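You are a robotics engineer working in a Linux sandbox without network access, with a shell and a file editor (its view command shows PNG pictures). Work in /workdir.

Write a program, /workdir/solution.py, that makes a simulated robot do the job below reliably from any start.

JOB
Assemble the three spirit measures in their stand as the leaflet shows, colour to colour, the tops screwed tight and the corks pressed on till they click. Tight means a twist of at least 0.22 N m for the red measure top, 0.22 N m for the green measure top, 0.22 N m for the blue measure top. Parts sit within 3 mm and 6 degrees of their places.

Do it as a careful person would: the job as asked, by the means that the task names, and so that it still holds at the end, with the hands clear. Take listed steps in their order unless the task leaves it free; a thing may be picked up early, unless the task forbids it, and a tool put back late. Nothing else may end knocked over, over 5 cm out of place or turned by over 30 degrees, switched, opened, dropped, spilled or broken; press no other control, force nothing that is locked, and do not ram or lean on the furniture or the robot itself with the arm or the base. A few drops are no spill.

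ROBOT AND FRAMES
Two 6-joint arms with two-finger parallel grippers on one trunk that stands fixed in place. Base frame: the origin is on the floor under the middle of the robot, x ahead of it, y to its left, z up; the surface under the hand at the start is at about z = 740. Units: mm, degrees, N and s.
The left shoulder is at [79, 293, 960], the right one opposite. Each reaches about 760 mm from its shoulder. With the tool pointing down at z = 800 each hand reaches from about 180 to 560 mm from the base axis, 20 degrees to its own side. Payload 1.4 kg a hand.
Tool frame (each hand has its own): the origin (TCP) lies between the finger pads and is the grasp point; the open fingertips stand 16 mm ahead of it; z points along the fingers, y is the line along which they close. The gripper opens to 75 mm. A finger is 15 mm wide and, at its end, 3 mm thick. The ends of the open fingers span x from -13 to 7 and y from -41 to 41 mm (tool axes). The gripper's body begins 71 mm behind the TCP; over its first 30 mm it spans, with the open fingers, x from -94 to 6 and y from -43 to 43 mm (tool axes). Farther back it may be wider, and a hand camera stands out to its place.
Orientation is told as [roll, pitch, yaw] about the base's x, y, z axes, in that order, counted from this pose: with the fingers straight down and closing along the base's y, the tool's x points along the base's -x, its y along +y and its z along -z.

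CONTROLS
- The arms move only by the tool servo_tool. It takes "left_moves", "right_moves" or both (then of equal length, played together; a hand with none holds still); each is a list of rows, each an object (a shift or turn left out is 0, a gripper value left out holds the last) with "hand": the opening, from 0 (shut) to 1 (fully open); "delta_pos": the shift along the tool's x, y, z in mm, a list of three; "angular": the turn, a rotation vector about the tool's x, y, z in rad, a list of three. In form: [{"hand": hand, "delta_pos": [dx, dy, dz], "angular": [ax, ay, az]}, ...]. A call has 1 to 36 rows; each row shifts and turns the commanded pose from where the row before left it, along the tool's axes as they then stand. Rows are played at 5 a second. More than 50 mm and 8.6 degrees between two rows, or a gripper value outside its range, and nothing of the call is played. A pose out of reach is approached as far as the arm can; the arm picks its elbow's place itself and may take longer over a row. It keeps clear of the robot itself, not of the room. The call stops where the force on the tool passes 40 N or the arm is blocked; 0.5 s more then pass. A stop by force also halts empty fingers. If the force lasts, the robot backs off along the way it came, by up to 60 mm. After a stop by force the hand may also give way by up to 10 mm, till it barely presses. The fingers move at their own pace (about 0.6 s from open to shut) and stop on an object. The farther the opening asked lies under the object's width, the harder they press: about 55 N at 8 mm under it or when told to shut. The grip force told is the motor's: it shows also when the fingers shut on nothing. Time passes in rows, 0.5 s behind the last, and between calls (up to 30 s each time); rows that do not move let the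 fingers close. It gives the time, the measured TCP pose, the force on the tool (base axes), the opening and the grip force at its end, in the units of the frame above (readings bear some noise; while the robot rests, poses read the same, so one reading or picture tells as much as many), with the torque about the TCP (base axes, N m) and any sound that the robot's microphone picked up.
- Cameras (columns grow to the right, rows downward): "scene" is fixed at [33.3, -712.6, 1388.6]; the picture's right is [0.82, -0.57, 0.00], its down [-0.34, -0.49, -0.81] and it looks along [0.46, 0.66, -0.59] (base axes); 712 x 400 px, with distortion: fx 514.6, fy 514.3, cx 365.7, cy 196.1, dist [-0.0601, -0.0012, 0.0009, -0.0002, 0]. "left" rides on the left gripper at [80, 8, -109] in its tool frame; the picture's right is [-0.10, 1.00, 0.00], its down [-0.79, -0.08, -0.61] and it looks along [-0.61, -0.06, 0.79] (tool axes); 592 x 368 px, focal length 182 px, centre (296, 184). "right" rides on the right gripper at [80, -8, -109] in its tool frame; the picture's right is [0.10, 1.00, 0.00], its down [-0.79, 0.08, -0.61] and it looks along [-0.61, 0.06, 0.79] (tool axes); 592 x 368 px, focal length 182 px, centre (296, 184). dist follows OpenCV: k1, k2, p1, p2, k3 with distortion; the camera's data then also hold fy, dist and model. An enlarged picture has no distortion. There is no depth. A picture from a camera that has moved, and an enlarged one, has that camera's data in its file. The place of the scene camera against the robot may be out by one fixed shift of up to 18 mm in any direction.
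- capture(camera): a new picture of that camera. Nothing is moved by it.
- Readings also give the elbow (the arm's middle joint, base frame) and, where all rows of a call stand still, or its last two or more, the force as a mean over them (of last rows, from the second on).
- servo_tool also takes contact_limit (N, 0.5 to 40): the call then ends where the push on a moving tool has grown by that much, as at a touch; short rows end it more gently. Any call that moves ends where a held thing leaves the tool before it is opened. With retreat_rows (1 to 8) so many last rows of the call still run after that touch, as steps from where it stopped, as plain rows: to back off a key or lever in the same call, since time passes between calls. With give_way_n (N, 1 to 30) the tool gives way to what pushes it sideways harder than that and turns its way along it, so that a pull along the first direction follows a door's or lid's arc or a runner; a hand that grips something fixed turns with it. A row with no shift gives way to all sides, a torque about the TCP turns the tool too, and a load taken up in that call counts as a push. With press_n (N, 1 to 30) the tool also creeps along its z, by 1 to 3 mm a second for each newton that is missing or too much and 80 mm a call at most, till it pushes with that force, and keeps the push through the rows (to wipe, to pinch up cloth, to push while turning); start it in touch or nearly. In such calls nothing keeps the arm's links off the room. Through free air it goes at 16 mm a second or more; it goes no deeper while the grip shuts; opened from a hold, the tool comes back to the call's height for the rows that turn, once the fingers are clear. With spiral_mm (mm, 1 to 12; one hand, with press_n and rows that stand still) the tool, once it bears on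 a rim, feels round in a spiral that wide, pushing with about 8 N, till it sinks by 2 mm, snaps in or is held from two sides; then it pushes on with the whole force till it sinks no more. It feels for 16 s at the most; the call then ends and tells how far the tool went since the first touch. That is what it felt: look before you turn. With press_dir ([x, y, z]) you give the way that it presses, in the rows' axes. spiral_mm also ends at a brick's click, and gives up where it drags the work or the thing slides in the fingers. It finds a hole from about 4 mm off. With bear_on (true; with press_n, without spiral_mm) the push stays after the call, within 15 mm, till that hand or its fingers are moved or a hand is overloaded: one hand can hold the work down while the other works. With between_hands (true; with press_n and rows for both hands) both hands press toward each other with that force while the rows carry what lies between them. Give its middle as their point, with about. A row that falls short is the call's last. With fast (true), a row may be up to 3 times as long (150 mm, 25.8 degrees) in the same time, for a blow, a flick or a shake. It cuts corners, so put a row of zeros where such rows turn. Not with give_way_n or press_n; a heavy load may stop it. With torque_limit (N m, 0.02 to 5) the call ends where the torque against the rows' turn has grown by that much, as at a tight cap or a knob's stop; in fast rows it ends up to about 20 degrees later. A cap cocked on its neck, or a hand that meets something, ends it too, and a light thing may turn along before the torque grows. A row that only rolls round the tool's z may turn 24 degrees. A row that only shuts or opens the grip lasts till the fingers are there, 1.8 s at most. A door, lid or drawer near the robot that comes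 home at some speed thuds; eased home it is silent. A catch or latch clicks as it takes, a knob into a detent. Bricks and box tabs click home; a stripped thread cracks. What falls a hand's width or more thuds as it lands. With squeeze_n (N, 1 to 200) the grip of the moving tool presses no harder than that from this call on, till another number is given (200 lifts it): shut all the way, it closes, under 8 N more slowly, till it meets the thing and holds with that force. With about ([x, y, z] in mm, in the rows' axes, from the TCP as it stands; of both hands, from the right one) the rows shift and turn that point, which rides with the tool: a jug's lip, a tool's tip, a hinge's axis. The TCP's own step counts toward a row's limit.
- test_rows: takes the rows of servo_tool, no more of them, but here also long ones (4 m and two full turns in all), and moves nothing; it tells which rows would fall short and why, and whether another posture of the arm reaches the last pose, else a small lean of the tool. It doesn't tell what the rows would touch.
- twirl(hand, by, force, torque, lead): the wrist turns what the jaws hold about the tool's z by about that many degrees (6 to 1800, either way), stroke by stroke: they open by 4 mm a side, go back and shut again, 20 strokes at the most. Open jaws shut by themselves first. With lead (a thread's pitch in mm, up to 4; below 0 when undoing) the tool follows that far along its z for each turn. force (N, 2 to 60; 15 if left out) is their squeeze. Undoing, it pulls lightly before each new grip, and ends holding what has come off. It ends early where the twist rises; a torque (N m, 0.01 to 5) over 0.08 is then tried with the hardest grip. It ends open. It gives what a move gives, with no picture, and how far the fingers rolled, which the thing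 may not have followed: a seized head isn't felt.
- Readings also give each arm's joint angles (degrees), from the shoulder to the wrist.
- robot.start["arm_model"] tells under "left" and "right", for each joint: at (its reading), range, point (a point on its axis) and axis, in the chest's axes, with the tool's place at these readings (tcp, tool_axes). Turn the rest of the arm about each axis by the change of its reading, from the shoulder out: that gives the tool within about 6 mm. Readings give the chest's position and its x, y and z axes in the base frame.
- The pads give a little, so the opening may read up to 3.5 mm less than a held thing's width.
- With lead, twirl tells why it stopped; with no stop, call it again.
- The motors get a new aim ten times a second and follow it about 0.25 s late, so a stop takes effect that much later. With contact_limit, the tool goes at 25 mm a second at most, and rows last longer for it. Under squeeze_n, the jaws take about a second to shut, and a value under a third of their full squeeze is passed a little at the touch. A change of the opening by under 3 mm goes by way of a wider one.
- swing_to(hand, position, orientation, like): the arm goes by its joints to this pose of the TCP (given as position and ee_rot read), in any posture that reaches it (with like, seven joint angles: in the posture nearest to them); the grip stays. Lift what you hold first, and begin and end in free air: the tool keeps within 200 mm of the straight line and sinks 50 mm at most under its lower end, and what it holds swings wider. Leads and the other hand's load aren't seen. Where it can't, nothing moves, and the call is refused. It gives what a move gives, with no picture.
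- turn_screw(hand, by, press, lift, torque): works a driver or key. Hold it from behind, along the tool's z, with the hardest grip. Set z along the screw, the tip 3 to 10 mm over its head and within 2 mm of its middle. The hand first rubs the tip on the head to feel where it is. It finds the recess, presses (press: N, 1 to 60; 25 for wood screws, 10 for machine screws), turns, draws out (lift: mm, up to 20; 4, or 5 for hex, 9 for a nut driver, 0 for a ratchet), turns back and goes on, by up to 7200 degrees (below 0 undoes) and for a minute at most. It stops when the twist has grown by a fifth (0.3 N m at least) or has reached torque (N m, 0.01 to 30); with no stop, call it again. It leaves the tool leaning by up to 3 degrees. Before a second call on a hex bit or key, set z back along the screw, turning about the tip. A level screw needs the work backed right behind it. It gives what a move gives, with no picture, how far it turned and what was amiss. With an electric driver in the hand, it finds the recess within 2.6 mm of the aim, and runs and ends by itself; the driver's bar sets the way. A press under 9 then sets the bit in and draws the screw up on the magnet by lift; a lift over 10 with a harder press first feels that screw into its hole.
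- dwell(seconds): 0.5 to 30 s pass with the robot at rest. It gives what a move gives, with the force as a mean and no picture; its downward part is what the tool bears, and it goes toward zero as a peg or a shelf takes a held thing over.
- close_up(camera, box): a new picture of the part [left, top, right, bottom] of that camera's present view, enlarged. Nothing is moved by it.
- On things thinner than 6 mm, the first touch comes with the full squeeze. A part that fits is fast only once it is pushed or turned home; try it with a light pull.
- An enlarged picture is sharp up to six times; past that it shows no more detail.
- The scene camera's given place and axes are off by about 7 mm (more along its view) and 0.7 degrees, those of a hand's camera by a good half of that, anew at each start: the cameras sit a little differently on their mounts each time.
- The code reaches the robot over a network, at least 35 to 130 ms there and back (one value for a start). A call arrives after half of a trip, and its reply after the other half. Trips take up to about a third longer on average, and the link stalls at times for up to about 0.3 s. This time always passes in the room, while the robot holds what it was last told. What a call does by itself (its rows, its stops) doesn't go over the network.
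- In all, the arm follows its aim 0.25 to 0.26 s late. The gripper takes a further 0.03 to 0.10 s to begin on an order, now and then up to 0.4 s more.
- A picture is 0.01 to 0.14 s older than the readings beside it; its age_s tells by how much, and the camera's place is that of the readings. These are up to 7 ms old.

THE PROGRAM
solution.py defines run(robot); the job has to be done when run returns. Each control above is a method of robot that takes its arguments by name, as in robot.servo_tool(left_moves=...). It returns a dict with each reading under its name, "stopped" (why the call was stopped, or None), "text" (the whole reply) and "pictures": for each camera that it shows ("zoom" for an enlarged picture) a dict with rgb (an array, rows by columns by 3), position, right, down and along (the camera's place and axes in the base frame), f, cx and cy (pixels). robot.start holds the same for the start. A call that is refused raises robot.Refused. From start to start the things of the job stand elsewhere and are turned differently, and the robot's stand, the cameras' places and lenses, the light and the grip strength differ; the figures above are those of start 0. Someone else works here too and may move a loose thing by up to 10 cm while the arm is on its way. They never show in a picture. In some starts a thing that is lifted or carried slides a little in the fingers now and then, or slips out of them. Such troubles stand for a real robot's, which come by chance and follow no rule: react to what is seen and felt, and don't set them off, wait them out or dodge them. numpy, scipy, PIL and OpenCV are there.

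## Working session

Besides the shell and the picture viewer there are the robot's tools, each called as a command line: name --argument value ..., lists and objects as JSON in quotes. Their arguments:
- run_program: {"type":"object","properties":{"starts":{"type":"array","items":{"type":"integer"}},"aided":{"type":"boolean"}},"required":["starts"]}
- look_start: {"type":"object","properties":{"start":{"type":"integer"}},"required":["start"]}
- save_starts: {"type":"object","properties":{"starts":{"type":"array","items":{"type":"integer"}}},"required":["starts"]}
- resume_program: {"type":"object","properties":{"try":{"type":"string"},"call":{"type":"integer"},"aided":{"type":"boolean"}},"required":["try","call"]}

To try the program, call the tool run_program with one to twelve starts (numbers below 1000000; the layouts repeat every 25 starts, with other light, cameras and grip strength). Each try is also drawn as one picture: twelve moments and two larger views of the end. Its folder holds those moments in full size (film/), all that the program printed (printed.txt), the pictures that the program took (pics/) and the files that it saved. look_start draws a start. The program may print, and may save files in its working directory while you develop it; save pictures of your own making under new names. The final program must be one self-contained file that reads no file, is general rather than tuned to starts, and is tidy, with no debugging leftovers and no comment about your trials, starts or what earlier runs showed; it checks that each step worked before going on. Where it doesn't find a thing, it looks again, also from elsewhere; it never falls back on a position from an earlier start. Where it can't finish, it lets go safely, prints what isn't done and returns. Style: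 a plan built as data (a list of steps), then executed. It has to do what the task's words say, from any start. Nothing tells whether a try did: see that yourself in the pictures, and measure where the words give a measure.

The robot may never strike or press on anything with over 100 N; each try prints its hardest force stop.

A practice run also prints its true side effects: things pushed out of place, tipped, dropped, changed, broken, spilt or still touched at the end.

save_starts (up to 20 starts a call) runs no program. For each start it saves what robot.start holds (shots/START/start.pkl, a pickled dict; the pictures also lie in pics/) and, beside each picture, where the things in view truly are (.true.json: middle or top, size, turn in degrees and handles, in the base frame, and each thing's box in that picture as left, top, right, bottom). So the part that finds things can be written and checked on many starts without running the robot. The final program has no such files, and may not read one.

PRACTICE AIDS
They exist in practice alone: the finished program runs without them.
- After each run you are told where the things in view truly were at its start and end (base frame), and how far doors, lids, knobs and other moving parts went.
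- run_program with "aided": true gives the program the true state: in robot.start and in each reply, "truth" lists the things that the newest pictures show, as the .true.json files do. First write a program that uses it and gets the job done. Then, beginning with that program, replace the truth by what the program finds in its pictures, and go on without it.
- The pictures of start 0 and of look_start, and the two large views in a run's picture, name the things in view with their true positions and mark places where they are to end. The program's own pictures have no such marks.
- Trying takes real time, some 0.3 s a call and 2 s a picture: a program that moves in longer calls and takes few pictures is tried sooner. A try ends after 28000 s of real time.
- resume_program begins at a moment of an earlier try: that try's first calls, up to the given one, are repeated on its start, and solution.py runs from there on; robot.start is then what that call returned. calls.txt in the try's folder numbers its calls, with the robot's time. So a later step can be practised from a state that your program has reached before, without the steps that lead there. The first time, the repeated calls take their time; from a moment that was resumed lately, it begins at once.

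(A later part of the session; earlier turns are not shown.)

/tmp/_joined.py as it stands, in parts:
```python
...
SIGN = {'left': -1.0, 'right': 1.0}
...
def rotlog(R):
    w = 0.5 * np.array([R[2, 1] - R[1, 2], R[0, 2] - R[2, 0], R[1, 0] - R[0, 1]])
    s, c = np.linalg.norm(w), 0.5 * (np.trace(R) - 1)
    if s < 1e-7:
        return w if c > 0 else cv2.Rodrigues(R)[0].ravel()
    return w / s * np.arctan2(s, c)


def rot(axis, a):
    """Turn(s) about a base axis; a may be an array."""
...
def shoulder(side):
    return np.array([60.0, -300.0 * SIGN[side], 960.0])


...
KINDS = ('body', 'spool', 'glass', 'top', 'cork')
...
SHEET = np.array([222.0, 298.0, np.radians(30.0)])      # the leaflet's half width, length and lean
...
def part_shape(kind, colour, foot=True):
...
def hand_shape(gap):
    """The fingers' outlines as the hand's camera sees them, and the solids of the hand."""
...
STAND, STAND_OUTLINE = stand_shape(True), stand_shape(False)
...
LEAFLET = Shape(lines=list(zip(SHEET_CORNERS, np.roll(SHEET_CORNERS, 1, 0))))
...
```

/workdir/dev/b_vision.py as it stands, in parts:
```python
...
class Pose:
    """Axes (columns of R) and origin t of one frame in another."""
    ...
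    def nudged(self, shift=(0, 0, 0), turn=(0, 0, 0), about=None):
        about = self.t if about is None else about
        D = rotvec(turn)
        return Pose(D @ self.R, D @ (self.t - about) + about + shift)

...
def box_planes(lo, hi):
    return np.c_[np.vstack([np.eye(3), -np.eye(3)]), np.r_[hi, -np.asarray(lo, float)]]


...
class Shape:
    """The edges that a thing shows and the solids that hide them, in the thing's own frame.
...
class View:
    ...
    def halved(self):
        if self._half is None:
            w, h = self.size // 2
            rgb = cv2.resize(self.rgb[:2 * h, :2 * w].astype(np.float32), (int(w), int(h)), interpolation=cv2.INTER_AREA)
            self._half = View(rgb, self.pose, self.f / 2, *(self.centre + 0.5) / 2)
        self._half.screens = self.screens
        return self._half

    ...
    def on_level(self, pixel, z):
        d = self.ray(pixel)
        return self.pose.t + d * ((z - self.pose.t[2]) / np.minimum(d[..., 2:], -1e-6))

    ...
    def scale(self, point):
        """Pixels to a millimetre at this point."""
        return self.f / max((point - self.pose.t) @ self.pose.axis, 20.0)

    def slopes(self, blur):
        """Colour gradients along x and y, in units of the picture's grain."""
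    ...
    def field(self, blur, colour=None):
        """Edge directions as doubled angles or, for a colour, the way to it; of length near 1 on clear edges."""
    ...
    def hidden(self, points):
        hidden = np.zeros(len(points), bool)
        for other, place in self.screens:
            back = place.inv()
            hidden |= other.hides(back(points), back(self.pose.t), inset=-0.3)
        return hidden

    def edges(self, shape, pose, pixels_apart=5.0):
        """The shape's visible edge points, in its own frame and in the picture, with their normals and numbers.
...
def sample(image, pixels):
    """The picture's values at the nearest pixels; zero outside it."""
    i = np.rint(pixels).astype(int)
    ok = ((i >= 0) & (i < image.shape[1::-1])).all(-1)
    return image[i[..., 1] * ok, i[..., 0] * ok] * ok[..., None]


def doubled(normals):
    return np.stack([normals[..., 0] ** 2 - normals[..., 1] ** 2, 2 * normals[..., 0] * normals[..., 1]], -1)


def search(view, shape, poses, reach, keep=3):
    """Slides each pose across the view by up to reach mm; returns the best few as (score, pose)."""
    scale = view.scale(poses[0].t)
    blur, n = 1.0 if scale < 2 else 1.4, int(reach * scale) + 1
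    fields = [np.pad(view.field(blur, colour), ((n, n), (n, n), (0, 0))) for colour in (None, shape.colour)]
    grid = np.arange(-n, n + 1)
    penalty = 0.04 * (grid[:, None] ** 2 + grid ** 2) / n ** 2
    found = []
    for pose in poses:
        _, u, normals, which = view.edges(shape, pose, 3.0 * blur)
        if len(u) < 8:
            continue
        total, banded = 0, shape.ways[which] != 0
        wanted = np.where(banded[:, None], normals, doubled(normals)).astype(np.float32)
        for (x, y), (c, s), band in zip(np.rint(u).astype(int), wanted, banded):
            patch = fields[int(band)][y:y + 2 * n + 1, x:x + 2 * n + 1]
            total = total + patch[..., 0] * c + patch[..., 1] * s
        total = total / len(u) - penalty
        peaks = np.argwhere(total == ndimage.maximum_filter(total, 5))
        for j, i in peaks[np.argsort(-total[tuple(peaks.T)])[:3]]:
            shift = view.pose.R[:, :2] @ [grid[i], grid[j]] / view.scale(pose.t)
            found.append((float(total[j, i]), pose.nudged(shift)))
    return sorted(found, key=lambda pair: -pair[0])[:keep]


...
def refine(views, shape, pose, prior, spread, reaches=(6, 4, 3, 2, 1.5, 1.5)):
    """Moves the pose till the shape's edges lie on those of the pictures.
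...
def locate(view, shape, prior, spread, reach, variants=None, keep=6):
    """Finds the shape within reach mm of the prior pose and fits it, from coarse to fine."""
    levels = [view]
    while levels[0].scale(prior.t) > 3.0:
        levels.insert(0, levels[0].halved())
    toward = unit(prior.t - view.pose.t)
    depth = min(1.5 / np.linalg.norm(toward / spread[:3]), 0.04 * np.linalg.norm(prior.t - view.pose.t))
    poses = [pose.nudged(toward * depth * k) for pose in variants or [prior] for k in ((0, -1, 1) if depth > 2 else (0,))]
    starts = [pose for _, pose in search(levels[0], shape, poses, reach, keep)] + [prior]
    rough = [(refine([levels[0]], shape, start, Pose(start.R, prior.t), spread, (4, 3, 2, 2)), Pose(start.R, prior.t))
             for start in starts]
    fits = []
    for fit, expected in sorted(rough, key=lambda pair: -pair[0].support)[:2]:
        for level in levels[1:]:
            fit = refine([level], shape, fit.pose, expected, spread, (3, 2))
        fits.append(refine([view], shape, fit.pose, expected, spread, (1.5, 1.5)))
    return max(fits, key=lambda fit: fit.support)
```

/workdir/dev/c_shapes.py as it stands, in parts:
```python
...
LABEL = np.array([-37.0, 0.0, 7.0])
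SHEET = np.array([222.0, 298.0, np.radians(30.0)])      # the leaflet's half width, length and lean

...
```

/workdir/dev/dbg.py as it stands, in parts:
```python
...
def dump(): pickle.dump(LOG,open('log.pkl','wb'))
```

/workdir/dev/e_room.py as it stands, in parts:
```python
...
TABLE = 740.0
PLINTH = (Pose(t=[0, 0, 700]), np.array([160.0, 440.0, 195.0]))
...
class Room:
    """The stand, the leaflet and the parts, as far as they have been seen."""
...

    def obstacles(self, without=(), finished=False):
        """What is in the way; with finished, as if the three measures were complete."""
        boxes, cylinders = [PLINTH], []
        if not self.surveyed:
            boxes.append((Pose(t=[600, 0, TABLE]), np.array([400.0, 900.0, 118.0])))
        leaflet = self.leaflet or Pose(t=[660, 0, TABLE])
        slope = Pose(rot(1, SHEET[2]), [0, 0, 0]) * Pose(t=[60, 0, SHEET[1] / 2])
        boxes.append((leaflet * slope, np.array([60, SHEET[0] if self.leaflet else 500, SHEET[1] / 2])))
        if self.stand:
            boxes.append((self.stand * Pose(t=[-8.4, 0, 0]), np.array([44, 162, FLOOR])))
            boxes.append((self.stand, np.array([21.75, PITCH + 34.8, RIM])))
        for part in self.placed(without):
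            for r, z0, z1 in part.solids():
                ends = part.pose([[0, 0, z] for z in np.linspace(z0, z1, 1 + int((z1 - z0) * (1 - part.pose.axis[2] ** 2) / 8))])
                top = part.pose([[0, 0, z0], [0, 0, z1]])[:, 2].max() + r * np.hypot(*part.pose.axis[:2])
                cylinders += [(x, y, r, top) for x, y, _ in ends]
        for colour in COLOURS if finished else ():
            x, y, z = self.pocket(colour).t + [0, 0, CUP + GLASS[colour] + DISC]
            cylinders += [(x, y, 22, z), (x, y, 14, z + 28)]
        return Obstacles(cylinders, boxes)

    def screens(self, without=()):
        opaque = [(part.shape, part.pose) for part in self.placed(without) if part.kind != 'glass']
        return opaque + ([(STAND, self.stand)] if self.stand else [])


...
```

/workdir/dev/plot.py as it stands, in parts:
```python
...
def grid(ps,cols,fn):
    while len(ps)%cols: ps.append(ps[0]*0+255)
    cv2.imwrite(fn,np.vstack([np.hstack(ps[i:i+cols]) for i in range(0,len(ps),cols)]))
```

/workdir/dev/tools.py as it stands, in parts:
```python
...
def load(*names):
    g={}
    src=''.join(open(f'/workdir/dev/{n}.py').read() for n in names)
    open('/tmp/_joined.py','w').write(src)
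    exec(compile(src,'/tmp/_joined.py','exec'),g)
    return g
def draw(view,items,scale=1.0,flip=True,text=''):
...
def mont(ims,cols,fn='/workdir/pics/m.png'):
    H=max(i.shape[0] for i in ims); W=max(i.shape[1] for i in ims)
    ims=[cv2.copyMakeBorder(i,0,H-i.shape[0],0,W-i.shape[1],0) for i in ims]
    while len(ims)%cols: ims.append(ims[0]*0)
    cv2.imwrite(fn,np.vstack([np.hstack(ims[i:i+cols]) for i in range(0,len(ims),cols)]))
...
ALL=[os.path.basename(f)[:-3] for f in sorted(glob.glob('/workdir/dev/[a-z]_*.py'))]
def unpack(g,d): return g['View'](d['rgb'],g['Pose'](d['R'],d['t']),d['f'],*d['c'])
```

```bash
cd /workdir && python3 - <<'E'
s=open('dev/b_vision.py').read()
s=s.replace('''def search(view, shape, poses, reach, keep=3):
    """Slides each pose across the view by up to reach mm; returns the best few as (score, pose)."""
''','''def search(view, shape, poses, reach, spread, keep=3):
    """Slides each pose across the view by up to reach mm, the way its spread allows; the best few as (score, pose)."""
    firm = 1 / np.array(spread[:3], float) ** 2
''')
s=s.replace("_, u, normals, which = view.edges(shape, pose, 3.0 * blur)\n        if len(u) < 8:","points, u, normals, which = view.edges(shape, pose, 3.0 * blur)\n        if len(u) < 14:")
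s=s.replace('''            shift = view.pose.R[:, :2] @ [grid[i], grid[j]] / view.scale(pose.t)
            found.append((float(total[j, i]), pose.nudged(shift)))
''','''            middle = pose(points.mean(0))
            shift = view.pose.R[:, :2] @ [grid[i], grid[j]] / view.scale(middle)
            ray = middle + shift - view.pose.t
            found.append((float(total[j, i]), pose.nudged(shift - ray * (shift @ (firm * ray)) / (ray @ (firm * ray)))))
''')
s=s.replace("search(levels[0], shape, poses, reach, keep)","search(levels[0], shape, poses, reach, spread, keep)")
open('dev/b_vision.py','w').write(s)
s=open('dev/e_room.py').read()
s=s.replace("boxes, cylinders = [PLINTH], []","boxes, cylinders = [PLINTH], [(*shoulder(side)[:2], 58, 1010) for side in SIGN]")
s=s.replace('''        leaflet = self.leaflet or Pose(t=[660, 0, TABLE])
        slope = Pose(rot(1, SHEET[2]), [0, 0, 0]) * Pose(t=[60, 0, SHEET[1] / 2])
        boxes.append((leaflet * slope, np.array([60, SHEET[0] if self.leaflet else 500, SHEET[1] / 2])))
''','''        boxes.append(self.leaflet_box())
''')
s=s.replace('''    def obstacles(self''','''    def leaflet_box(self):
        """The sheet and its prop; till it has been seen, all the room where it might stand."""
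        slope = Pose(rot(1, SHEET[2])) * Pose(t=[60, 0, SHEET[1] / 2])
        half = np.array([60, SHEET[0] if self.leaflet else 500, SHEET[1] / 2])
        return (self.leaflet or Pose(t=[660, 0, TABLE])) * slope, half

    def obstacles(self''')
s=s.replace('''        return opaque + ([(STAND, self.stand)] if self.stand else [])''','''        if self.leaflet:
            pose, half = self.leaflet_box()
            opaque.append((Shape(hulls=[box_planes(-half, half)]), pose))
        return opaque + ([(STAND, self.stand)] if self.stand else [])''')
open('dev/e_room.py','w').write(s)
E
cat > dev/g_survey.py <<'E'


# ---------------------------------------------------------------- finding things on the table
ON_TABLE = (25, 25, 1.5, 0.7, 0.7, 6)      # spread of a thing that rests on the table
CELL = 56.0


def find_leaflet(view):
    poses = [Pose(rot(2, np.radians(yaw)), [x, y, TABLE + 2])
             for x in range(660, 780, 28) for y in range(-280, 220, 60) for yaw in range(-12, 13, 4)]
    fits = [refine([view], LEAFLET, pose, pose, (25, 25, 1.5, 0.5, 1, 5), (4, 3, 2, 2))
            for _, pose in search(view, LEAFLET, poses, 40, ON_TABLE, 8)]
    fits = [fit for fit in fits if fit.support > 0.4]
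    return max(fits, key=lambda fit: fit.support * fit.count).pose if fits else None


def turn_foot(view, part, pose):
    """The body's pose, turned about its rod till the foot's edges fit."""
    foot = Shape(part.shape.cones, lines=part.shape.lines, hulls=part.shape.hulls, sides=[])
    level = view
    while level.scale(pose.t) > 2.5:
        level = level.halved()
    poses = [pose * Pose(rot(2, angle)) for angle in np.radians(np.arange(-90, 90, 3))]
    scores = []
    for option in poses:
        _, u, normals, _ = level.edges(foot, option, 2.0)
        scores.append((sample(level.field(1.0), u) * doubled(normals)).sum())
    return poses[int(np.argmax(scores))]


def busy_cells(view, area):
    """Middles of the table's cells within the area where the picture shows sharp edges."""
    gx, gy = view.slopes(1.0)
    sharp = np.argwhere((gx ** 2 + gy ** 2).sum(-1)[::2, ::2] > 36)[:, ::-1] * 2
    spots = view.on_level(sharp, TABLE + 15)
    spots = spots[~view.hidden(spots)][:, :2]
    counts = np.ceil((area[1] - area[0]) / CELL).astype(int)
    middles = np.array(list(itertools.product(*(lo + (np.arange(n) + 0.5) * (hi - lo) / n for lo, hi, n in zip(*area, counts)))))
    return [middle for middle in middles if (np.abs(spots - middle) < 0.5 * CELL + 12).all(1).sum() > 10]


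def sightings(view, part, cells, stances):
    """Fits of the part in the cells; stances are its possible poses over a point on the table."""
    shape = part_shape(part.kind, part.shape.colour, foot=False)
    starts = []
    for x, y in cells:
        poses = [stance.nudged([x, y, TABLE]) for stance in stances]
        starts += [pair for pair in search(view, shape, poses, 0.6 * CELL, ON_TABLE, 2) if pair[0] > 0.2]
    fits = []
    for _, pose in sorted(starts, key=lambda pair: -pair[0])[:8]:
        fit = locate(view, shape, pose, ON_TABLE, 4, keep=1)
        if all(np.linalg.norm(fit.pose.t - other.pose.t) > 8 for other in fits):
            fits.append(fit)
    return fits
E
cat > a3.py <<'E'
import sys; sys.path.insert(0,'/workdir/dev')
from tools import *
g=load(*ALL); globals().update(g)
A=pickle.load(open('old/layouts.pkl' if os.path.exists('old/layouts.pkl') else 'layouts.pkl','rb'))
NM={'short':'red','medium':'green','tall':'blue','valve':'red'}
rows=[];ims=[]
for s in map(int,sys.argv[1:]):
    L=pickle.load(open(f'runs/008_start{s}/log.pkl','rb')); room=Room(); st=[l for l in L if l[0]=='stand'][0]; room.stand=Pose(st[1],st[2])
    truth=[(a[1].split()[-1],NM.get(a[1].split()[0],a[1].split()[0]),np.array(a[2:4])) for a in A if a[0]==s]
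    t0=time.time()
    for l in [l for l in L if l[0]=='wide'][2::3]:
        v=unpack(g,l[2]); v.screens=[(hand_shape(75)[1],Pose(l[3],l[4]))]; p=find_leaflet(v); print('leaflet',p and (p.t,np.degrees(rotlog(p.R))),round(time.time()-t0,1))
        if p: room.leaflet=p; ims.append(draw(v,[(LEAFLET,p)],1.0))
    for k,l in enumerate([l for l in L if l[0]=='tile']):
        v=unpack(g,l[2]); v.screens=[(hand_shape(75)[1],Pose(l[3],l[4]))]+room.screens()
        x0,x1=((190,420),(420,640),(640,860))[k//3%3]; yc=(110,330,550)[k%3]*-SIGN[l[1]]
        cells=busy_cells(v,np.array([[x0,yc-110],[x1,yc+110.]]))
        for key,part in room.parts.items():
            if key[0]=='spool' and key[1]!='red': continue
            for f in sightings(v,part,cells,[Pose()]):
                d=[(np.linalg.norm(f.pose.t[:2]-c),f.pose.t[:2]-c) for kk,cc,c in truth if (kk,cc)==key]; d=min(d,key=lambda x:x[0])
                near=min(truth,key=lambda t:np.linalg.norm(t[2]-f.pose.t[:2]))
                rows.append((s,k,*key,f.support,f.count,d[0],d[1],f.pose.t,near[:2],np.linalg.norm(near[2]-f.pose.t[:2])))
    print(s,round(time.time()-t0,1),'missing',[(t[0],t[1],t[2]) for t in truth if not any(r[0]==s and r[2:4]==t[:2] and np.linalg.norm(r[8][:2]-t[2])<15 and r[4]>0.4 for r in rows)])
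for kind in KINDS:
    R=[r for r in rows if r[2]==kind]
    best={}
    for r in R:
        if r[6]<15: k=(r[0],r[3],tuple((r[8][:2]-r[7]).round())); best[k]=max(best.get(k,0),r[4])
    print(kind,'true',np.sort(list(best.values()))[:8],'false',[(round(r[4],2),r[5],r[3],r[9],round(r[10])) for r in sorted([r for r in R if r[6]>=15],key=lambda r:-r[4])[:5]])
E=np.array([r[7] for r in rows if r[6]<15 and r[4]>0.5]); print(E.mean(0),E.std(0),abs(E).max(0))
pickle.dump(rows,open('/tmp/rows.pkl','wb')); mont([i[60:300,100:500] for i in ims[:8]],4)
E
python3 a3.py 1 3 5 7
```

```text
leaflet (array([695.88, -56.99, 740.67]), array([0.46, 0.64, 1.8 ])) 0.9
leaflet (array([698.22, -91.3 , 742.2 ]), array([0.05, 0.26, 2.05])) 1.7
1 31.8 missing [('glass', 'green', array([ 370., -225.]))]
leaflet (array([ 692.02, -104.29,  741.38]), array([ 0.22,  0.48, -6.42])) 0.8
leaflet (array([ 693.84, -108.24,  742.52]), array([-0.13, -0.4 , -5.95])) 1.7
3 29.3 missing [('glass', 'green', array([480., 349.]))]
leaflet (array([710.94,  56.85, 740.89]), array([ 0.76, -0.11,  4.48])) 0.8
leaflet (array([698.19,  52.12, 741.84]), array([-0.06,  0.29,  1.63])) 1.5
5 28.5 missing [('spool', 'red', array([669., 192.])), ('glass', 'red', array([560., 564.])), ('body', 'green', array([619., 384.])), ('spool', 'red', array([404., 115.])), ('glass', 'green', array([646., 280.])), ('glass', 'blue', array([544., 259.])), ('top', 'green', array([637.,  53.])), ('cork', 'green', array([364.,  13.]))]
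leaflet (array([ 712.45, -100.22,  740.56]), array([ 0.35,  0.58, -1.99])) 0.6
leaflet (array([ 710.42, -106.61,  741.34]), array([ 0.1 ,  0.59, -1.34])) 1.3
7 28.4 missing [('glass', 'green', array([383., -71.])), ('cork', 'blue', array([603., -22.]))]
body true [0.53 0.53 0.55 0.58 0.59 0.6  0.61 0.65] false [(0.71, 91, 'green', ('body', 'green'), 16), (0.66, 56, 'blue', ('body', 'blue'), 17), (0.65, 118, 'green', ('body', 'red'), 15), (0.63, 131, 'red', ('body', 'blue'), 15), (0.63, 74, 'red', ('body', 'red'), 15)]
spool true [0.66 0.71 0.72 0.73 0.77 0.8  0.8  0.8 ] false [(0.88, 73, 'red', ('spool', 'red'), 17), (0.75, 40, 'red', ('spool', 'red'), 18), (0.74, 41, 'red', ('spool', 'red'), 16), (0.72, 42, 'red', ('spool', 'red'), 18), (0.69, 40, 'red', ('spool', 'red'), 16)]
glass true [0.33 0.36 0.38 0.41 0.42 0.45 0.5  0.51] false [(0.59, 135, 'blue', ('glass', 'blue'), 16), (0.56, 133, 'red', ('glass', 'red'), 16), (0.45, 201, 'green', ('glass', 'green'), 16), (0.4, 140, 'red', ('glass', 'green'), 8), (0.38, 105, 'green', ('glass', 'green'), 17)]
top true [0.59 0.59 0.6  0.62 0.63 0.65 0.73 0.73] false [(0.8, 74, 'blue', ('top', 'blue'), 15), (0.66, 72, 'green', ('top', 'red'), 10), (0.66, 72, 'blue', ('top', 'red'), 10), (0.65, 72, 'green', ('top', 'red'), 10), (0.65, 72, 'blue', ('top', 'red'), 10)]
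cork true [0.45 0.55 0.61 0.66 0.66 0.7  0.72 0.73] false [(0.72, 97, 'blue', ('cork', 'green'), 9), (0.62, 64, 'green', ('cork', 'green'), 17), (0.6, 97, 'red', ('cork', 'green'), 10), (0.59, 96, 'blue', ('cork', 'green'), 11), (0.58, 65, 'green', ('cork', 'green'), 17)]
[-5.81  2.97] [8.52 2.81] [14.73 12.72]
```

View /workdir/pics/m.png

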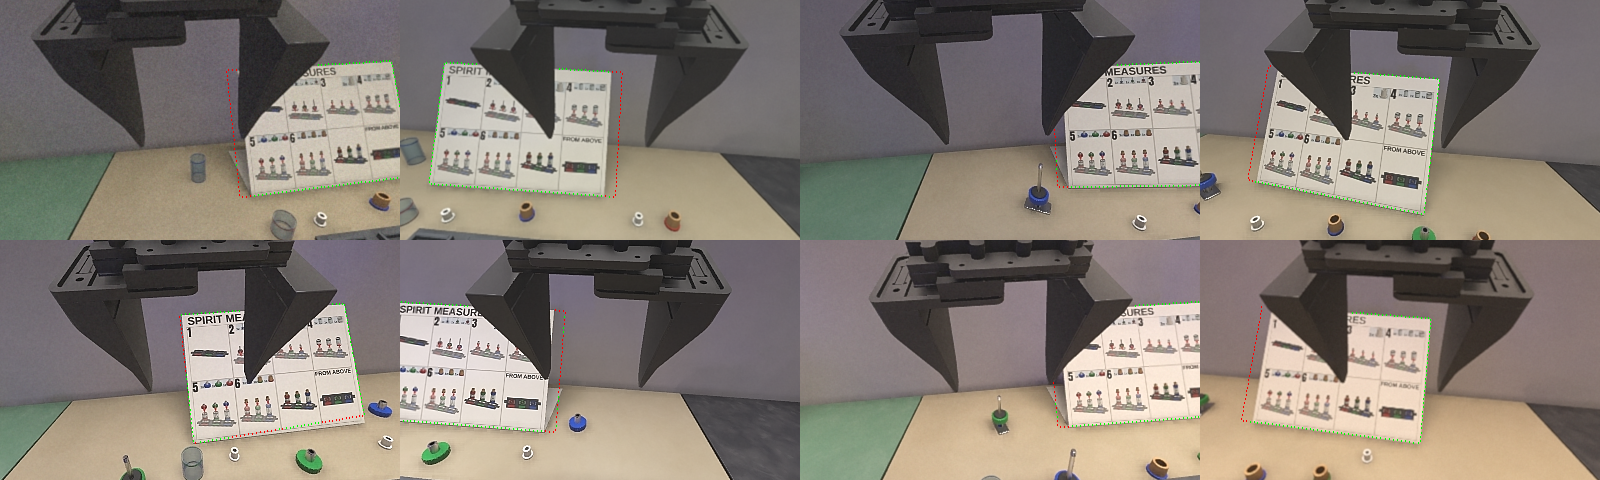

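```bash
cd /workdir && sed -i 's/SHEET = np.array(\[222.0, 298.0/SHEET = np.array([210.0, 297.0/' dev/c_shapes.py && cat > a4.py <<'E'
import pickle,numpy as np
np.set_printoptions(precision=1,suppress=True,linewidth=200)
rows=pickle.load(open('/tmp/rows.pkl','rb'))
for s in sorted({r[0] for r in rows}):
    for side in (0,1):
        R=[r for r in rows if r[0]==s and r[1]//9==side and r[6]<25 and r[4]>0.55]
        print(s,side,' '.join(f'{r[1]%9}:{r[8][0]:.0f},{r[8][1]:.0f},{r[8][2]-740:.0f}>{r[7][0]:.0f},{r[7][1]:.0f}' for r in R))
E
python3 a4.py; for s in 1 3 5 7; do tail -2 runs/008_start$s/out.txt|head -1; done; python3 -c "
import pickle
for s in (1,3,5,7):
    st=pickle.load(open(f'/workdir/shots/{s}/start.pkl','rb')); print(st['chest position'],st['arm_model']['left']['joints'][0] if 'joints' in st['arm_model']['left'] else str(st['arm_model']['left'])[:200])"
```

```text
1 0 0:344,81,-1>3,6 1:415,282,-0>0,5 3:611,31,-0>-3,13
1 1 0:435,-91,0>2,1 1:404,-313,-0>6,2 1:431,-395,0>8,2 3:439,-92,-1>6,0 4:649,-357,0>6,6 4:486,-283,-1>8,2 4:564,-350,-0>8,4 4:434,-395,-1>11,2 6:641,-130,-2>5,3 7:650,-357,-1>7,6 7:654,-428,-2>9,7 8:654,-428,-1>9,7
3 0 0:430,72,-0>-14,7 0:366,129,-0>-13,6 3:433,71,-1>-11,6 3:604,4,-0>-16,9 4:486,255,-1>-10,5 6:675,178,-2>-12,5
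3 1 2:427,-490,-0>-10,1 3:607,-5,-0>-13,0 3:430,-159,-1>-10,2 3:621,-155,-0>-12,2 4:499,-371,-0>-10,3 4:496,-434,-0>-9,3 4:615,-325,-0>-12,3 4:622,-431,-0>-10,4 5:496,-434,-0>-9,3 5:582,-600,-0>-9,3 5:428,-489,-1>-9,2
5 0 0:427,205,-0>-17,3 0:388,119,-0>-16,4 0:348,17,-0>-16,4 3:430,205,-1>-14,3 3:652,197,0>-17,5 4:488,410,-1>-15,4 4:603,387,-0>-16,3 4:528,262,-1>-16,3 5:544,567,-0>-16,3 6:653,197,-1>-16,5
5 1 0:347,11,-0>-17,-2 3:640,-130,-0>-16,1 3:502,-170,-0>-14,1 4:478,-260,-0>-12,0 5:510,-467,0>-11,2 6:642,-129,-1>-14,2 6:738,-217,-1>-15,3 7:738,-217,-1>-15,3
7 0 0:387,138,-0>-11,4 3:569,169,-0>-11,3 3:493,196,-0>-10,2
7 1 1:446,-266,-0>-14,-0 3:435,-169,-1>-11,-2 3:651,-217,0>-16,-1 4:651,-217,0>-16,-1 4:531,-337,-1>-13,0 4:449,-267,-1>-11,-1 5:472,-522,-1>-10,3 6:653,-217,-1>-14,-1 7:653,-217,-1>-14,-1
[  7.46 -85.98  -1.88   0.74] [ 1.04 -0.28  1.08 -1.14  1.   -0.98 -0.17 -2.88  6.3  -0.11  0.13 -0.05] [ 0.58 -0.13  0.55 -2.38 -0.04 -2.87  2.39  2.45  1.5   0.25  0.27 -0.11] 80.8
[ -10.02 -136.66    0.32   -0.13] [-1.03 -0.6   1.45  1.38 -2.59  4.86  2.    0.07  7.52 -0.46 -0.1   0.15] [ 0.71 -0.38  0.95  1.92  1.2   3.12  2.44 -0.9   1.17 -0.09 -0.21 -0.04] 82.2
[-13.59  62.72   1.12   0.2 ] [-0.39 -0.32  1.    2.88 -1.55  1.19 -1.74  2.08  2.54 -0.24 -0.08  0.05] [ 0.22 -0.71  1.44  1.62 -0.87 -3.96  3.05 -2.61 -2.44 -0.    0.44 -0.17] 80.9
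[ -8.33 -89.53  -3.82  -0.02] [-1.3  -0.23  1.36  0.74 -3.71 -1.73  1.34  5.16 -3.88 -0.41 -0.16 -0.04] [ 0.35 -0.37  1.78  0.68  1.22  1.73  0.31 -2.64 -0.68  0.4  -0.2   0.03] 86.1
[-0.1, -0.1, 960.1] {'at': [40.72, 10.71, 0.0, 83.62, 85.52, 90.5, 40.19], 'range': [[-148.0, 173.0], [-88.0, 118.0], [0.0, 0.0], [2.0, 175.0], [-88.0, 88.0], [2.0, 178.0], [-118.0, 118.0]], 'point': [[60.0, 300.0, -40.9
[0.1, 0.0, 960.1] {'at': [-24.09, 6.44, 0.0, 95.85, 78.68, 90.9, -23.25], 'range': [[-148.0, 173.0], [-88.0, 118.0], [0.0, 0.0], [2.0, 175.0], [-88.0, 88.0], [2.0, 178.0], [-118.0, 118.0]], 'point': [[60.0, 300.0, -40.
[0.0, 0.1, 959.9] {'at': [-46.16, 22.81, 0.0, 81.67, 74.5, 90.3, -45.17], 'range': [[-148.0, 173.0], [-88.0, 118.0], [0.0, 0.0], [2.0, 175.0], [-88.0, 88.0], [2.0, 178.0], [-118.0, 118.0]], 'point': [[60.0, 300.0, -40.
[-0.0, -0.1, 959.9] {'at': [-30.4, 6.45, 0.0, 103.85, 70.7, 90.39, -29.72], 'range': [[-148.0, 173.0], [-88.0, 118.0], [0.0, 0.0], [2.0, 175.0], [-88.0, 88.0], [2.0, 178.0], [-118.0, 118.0]], 'point': [[60.0, 300.0, -40.
```

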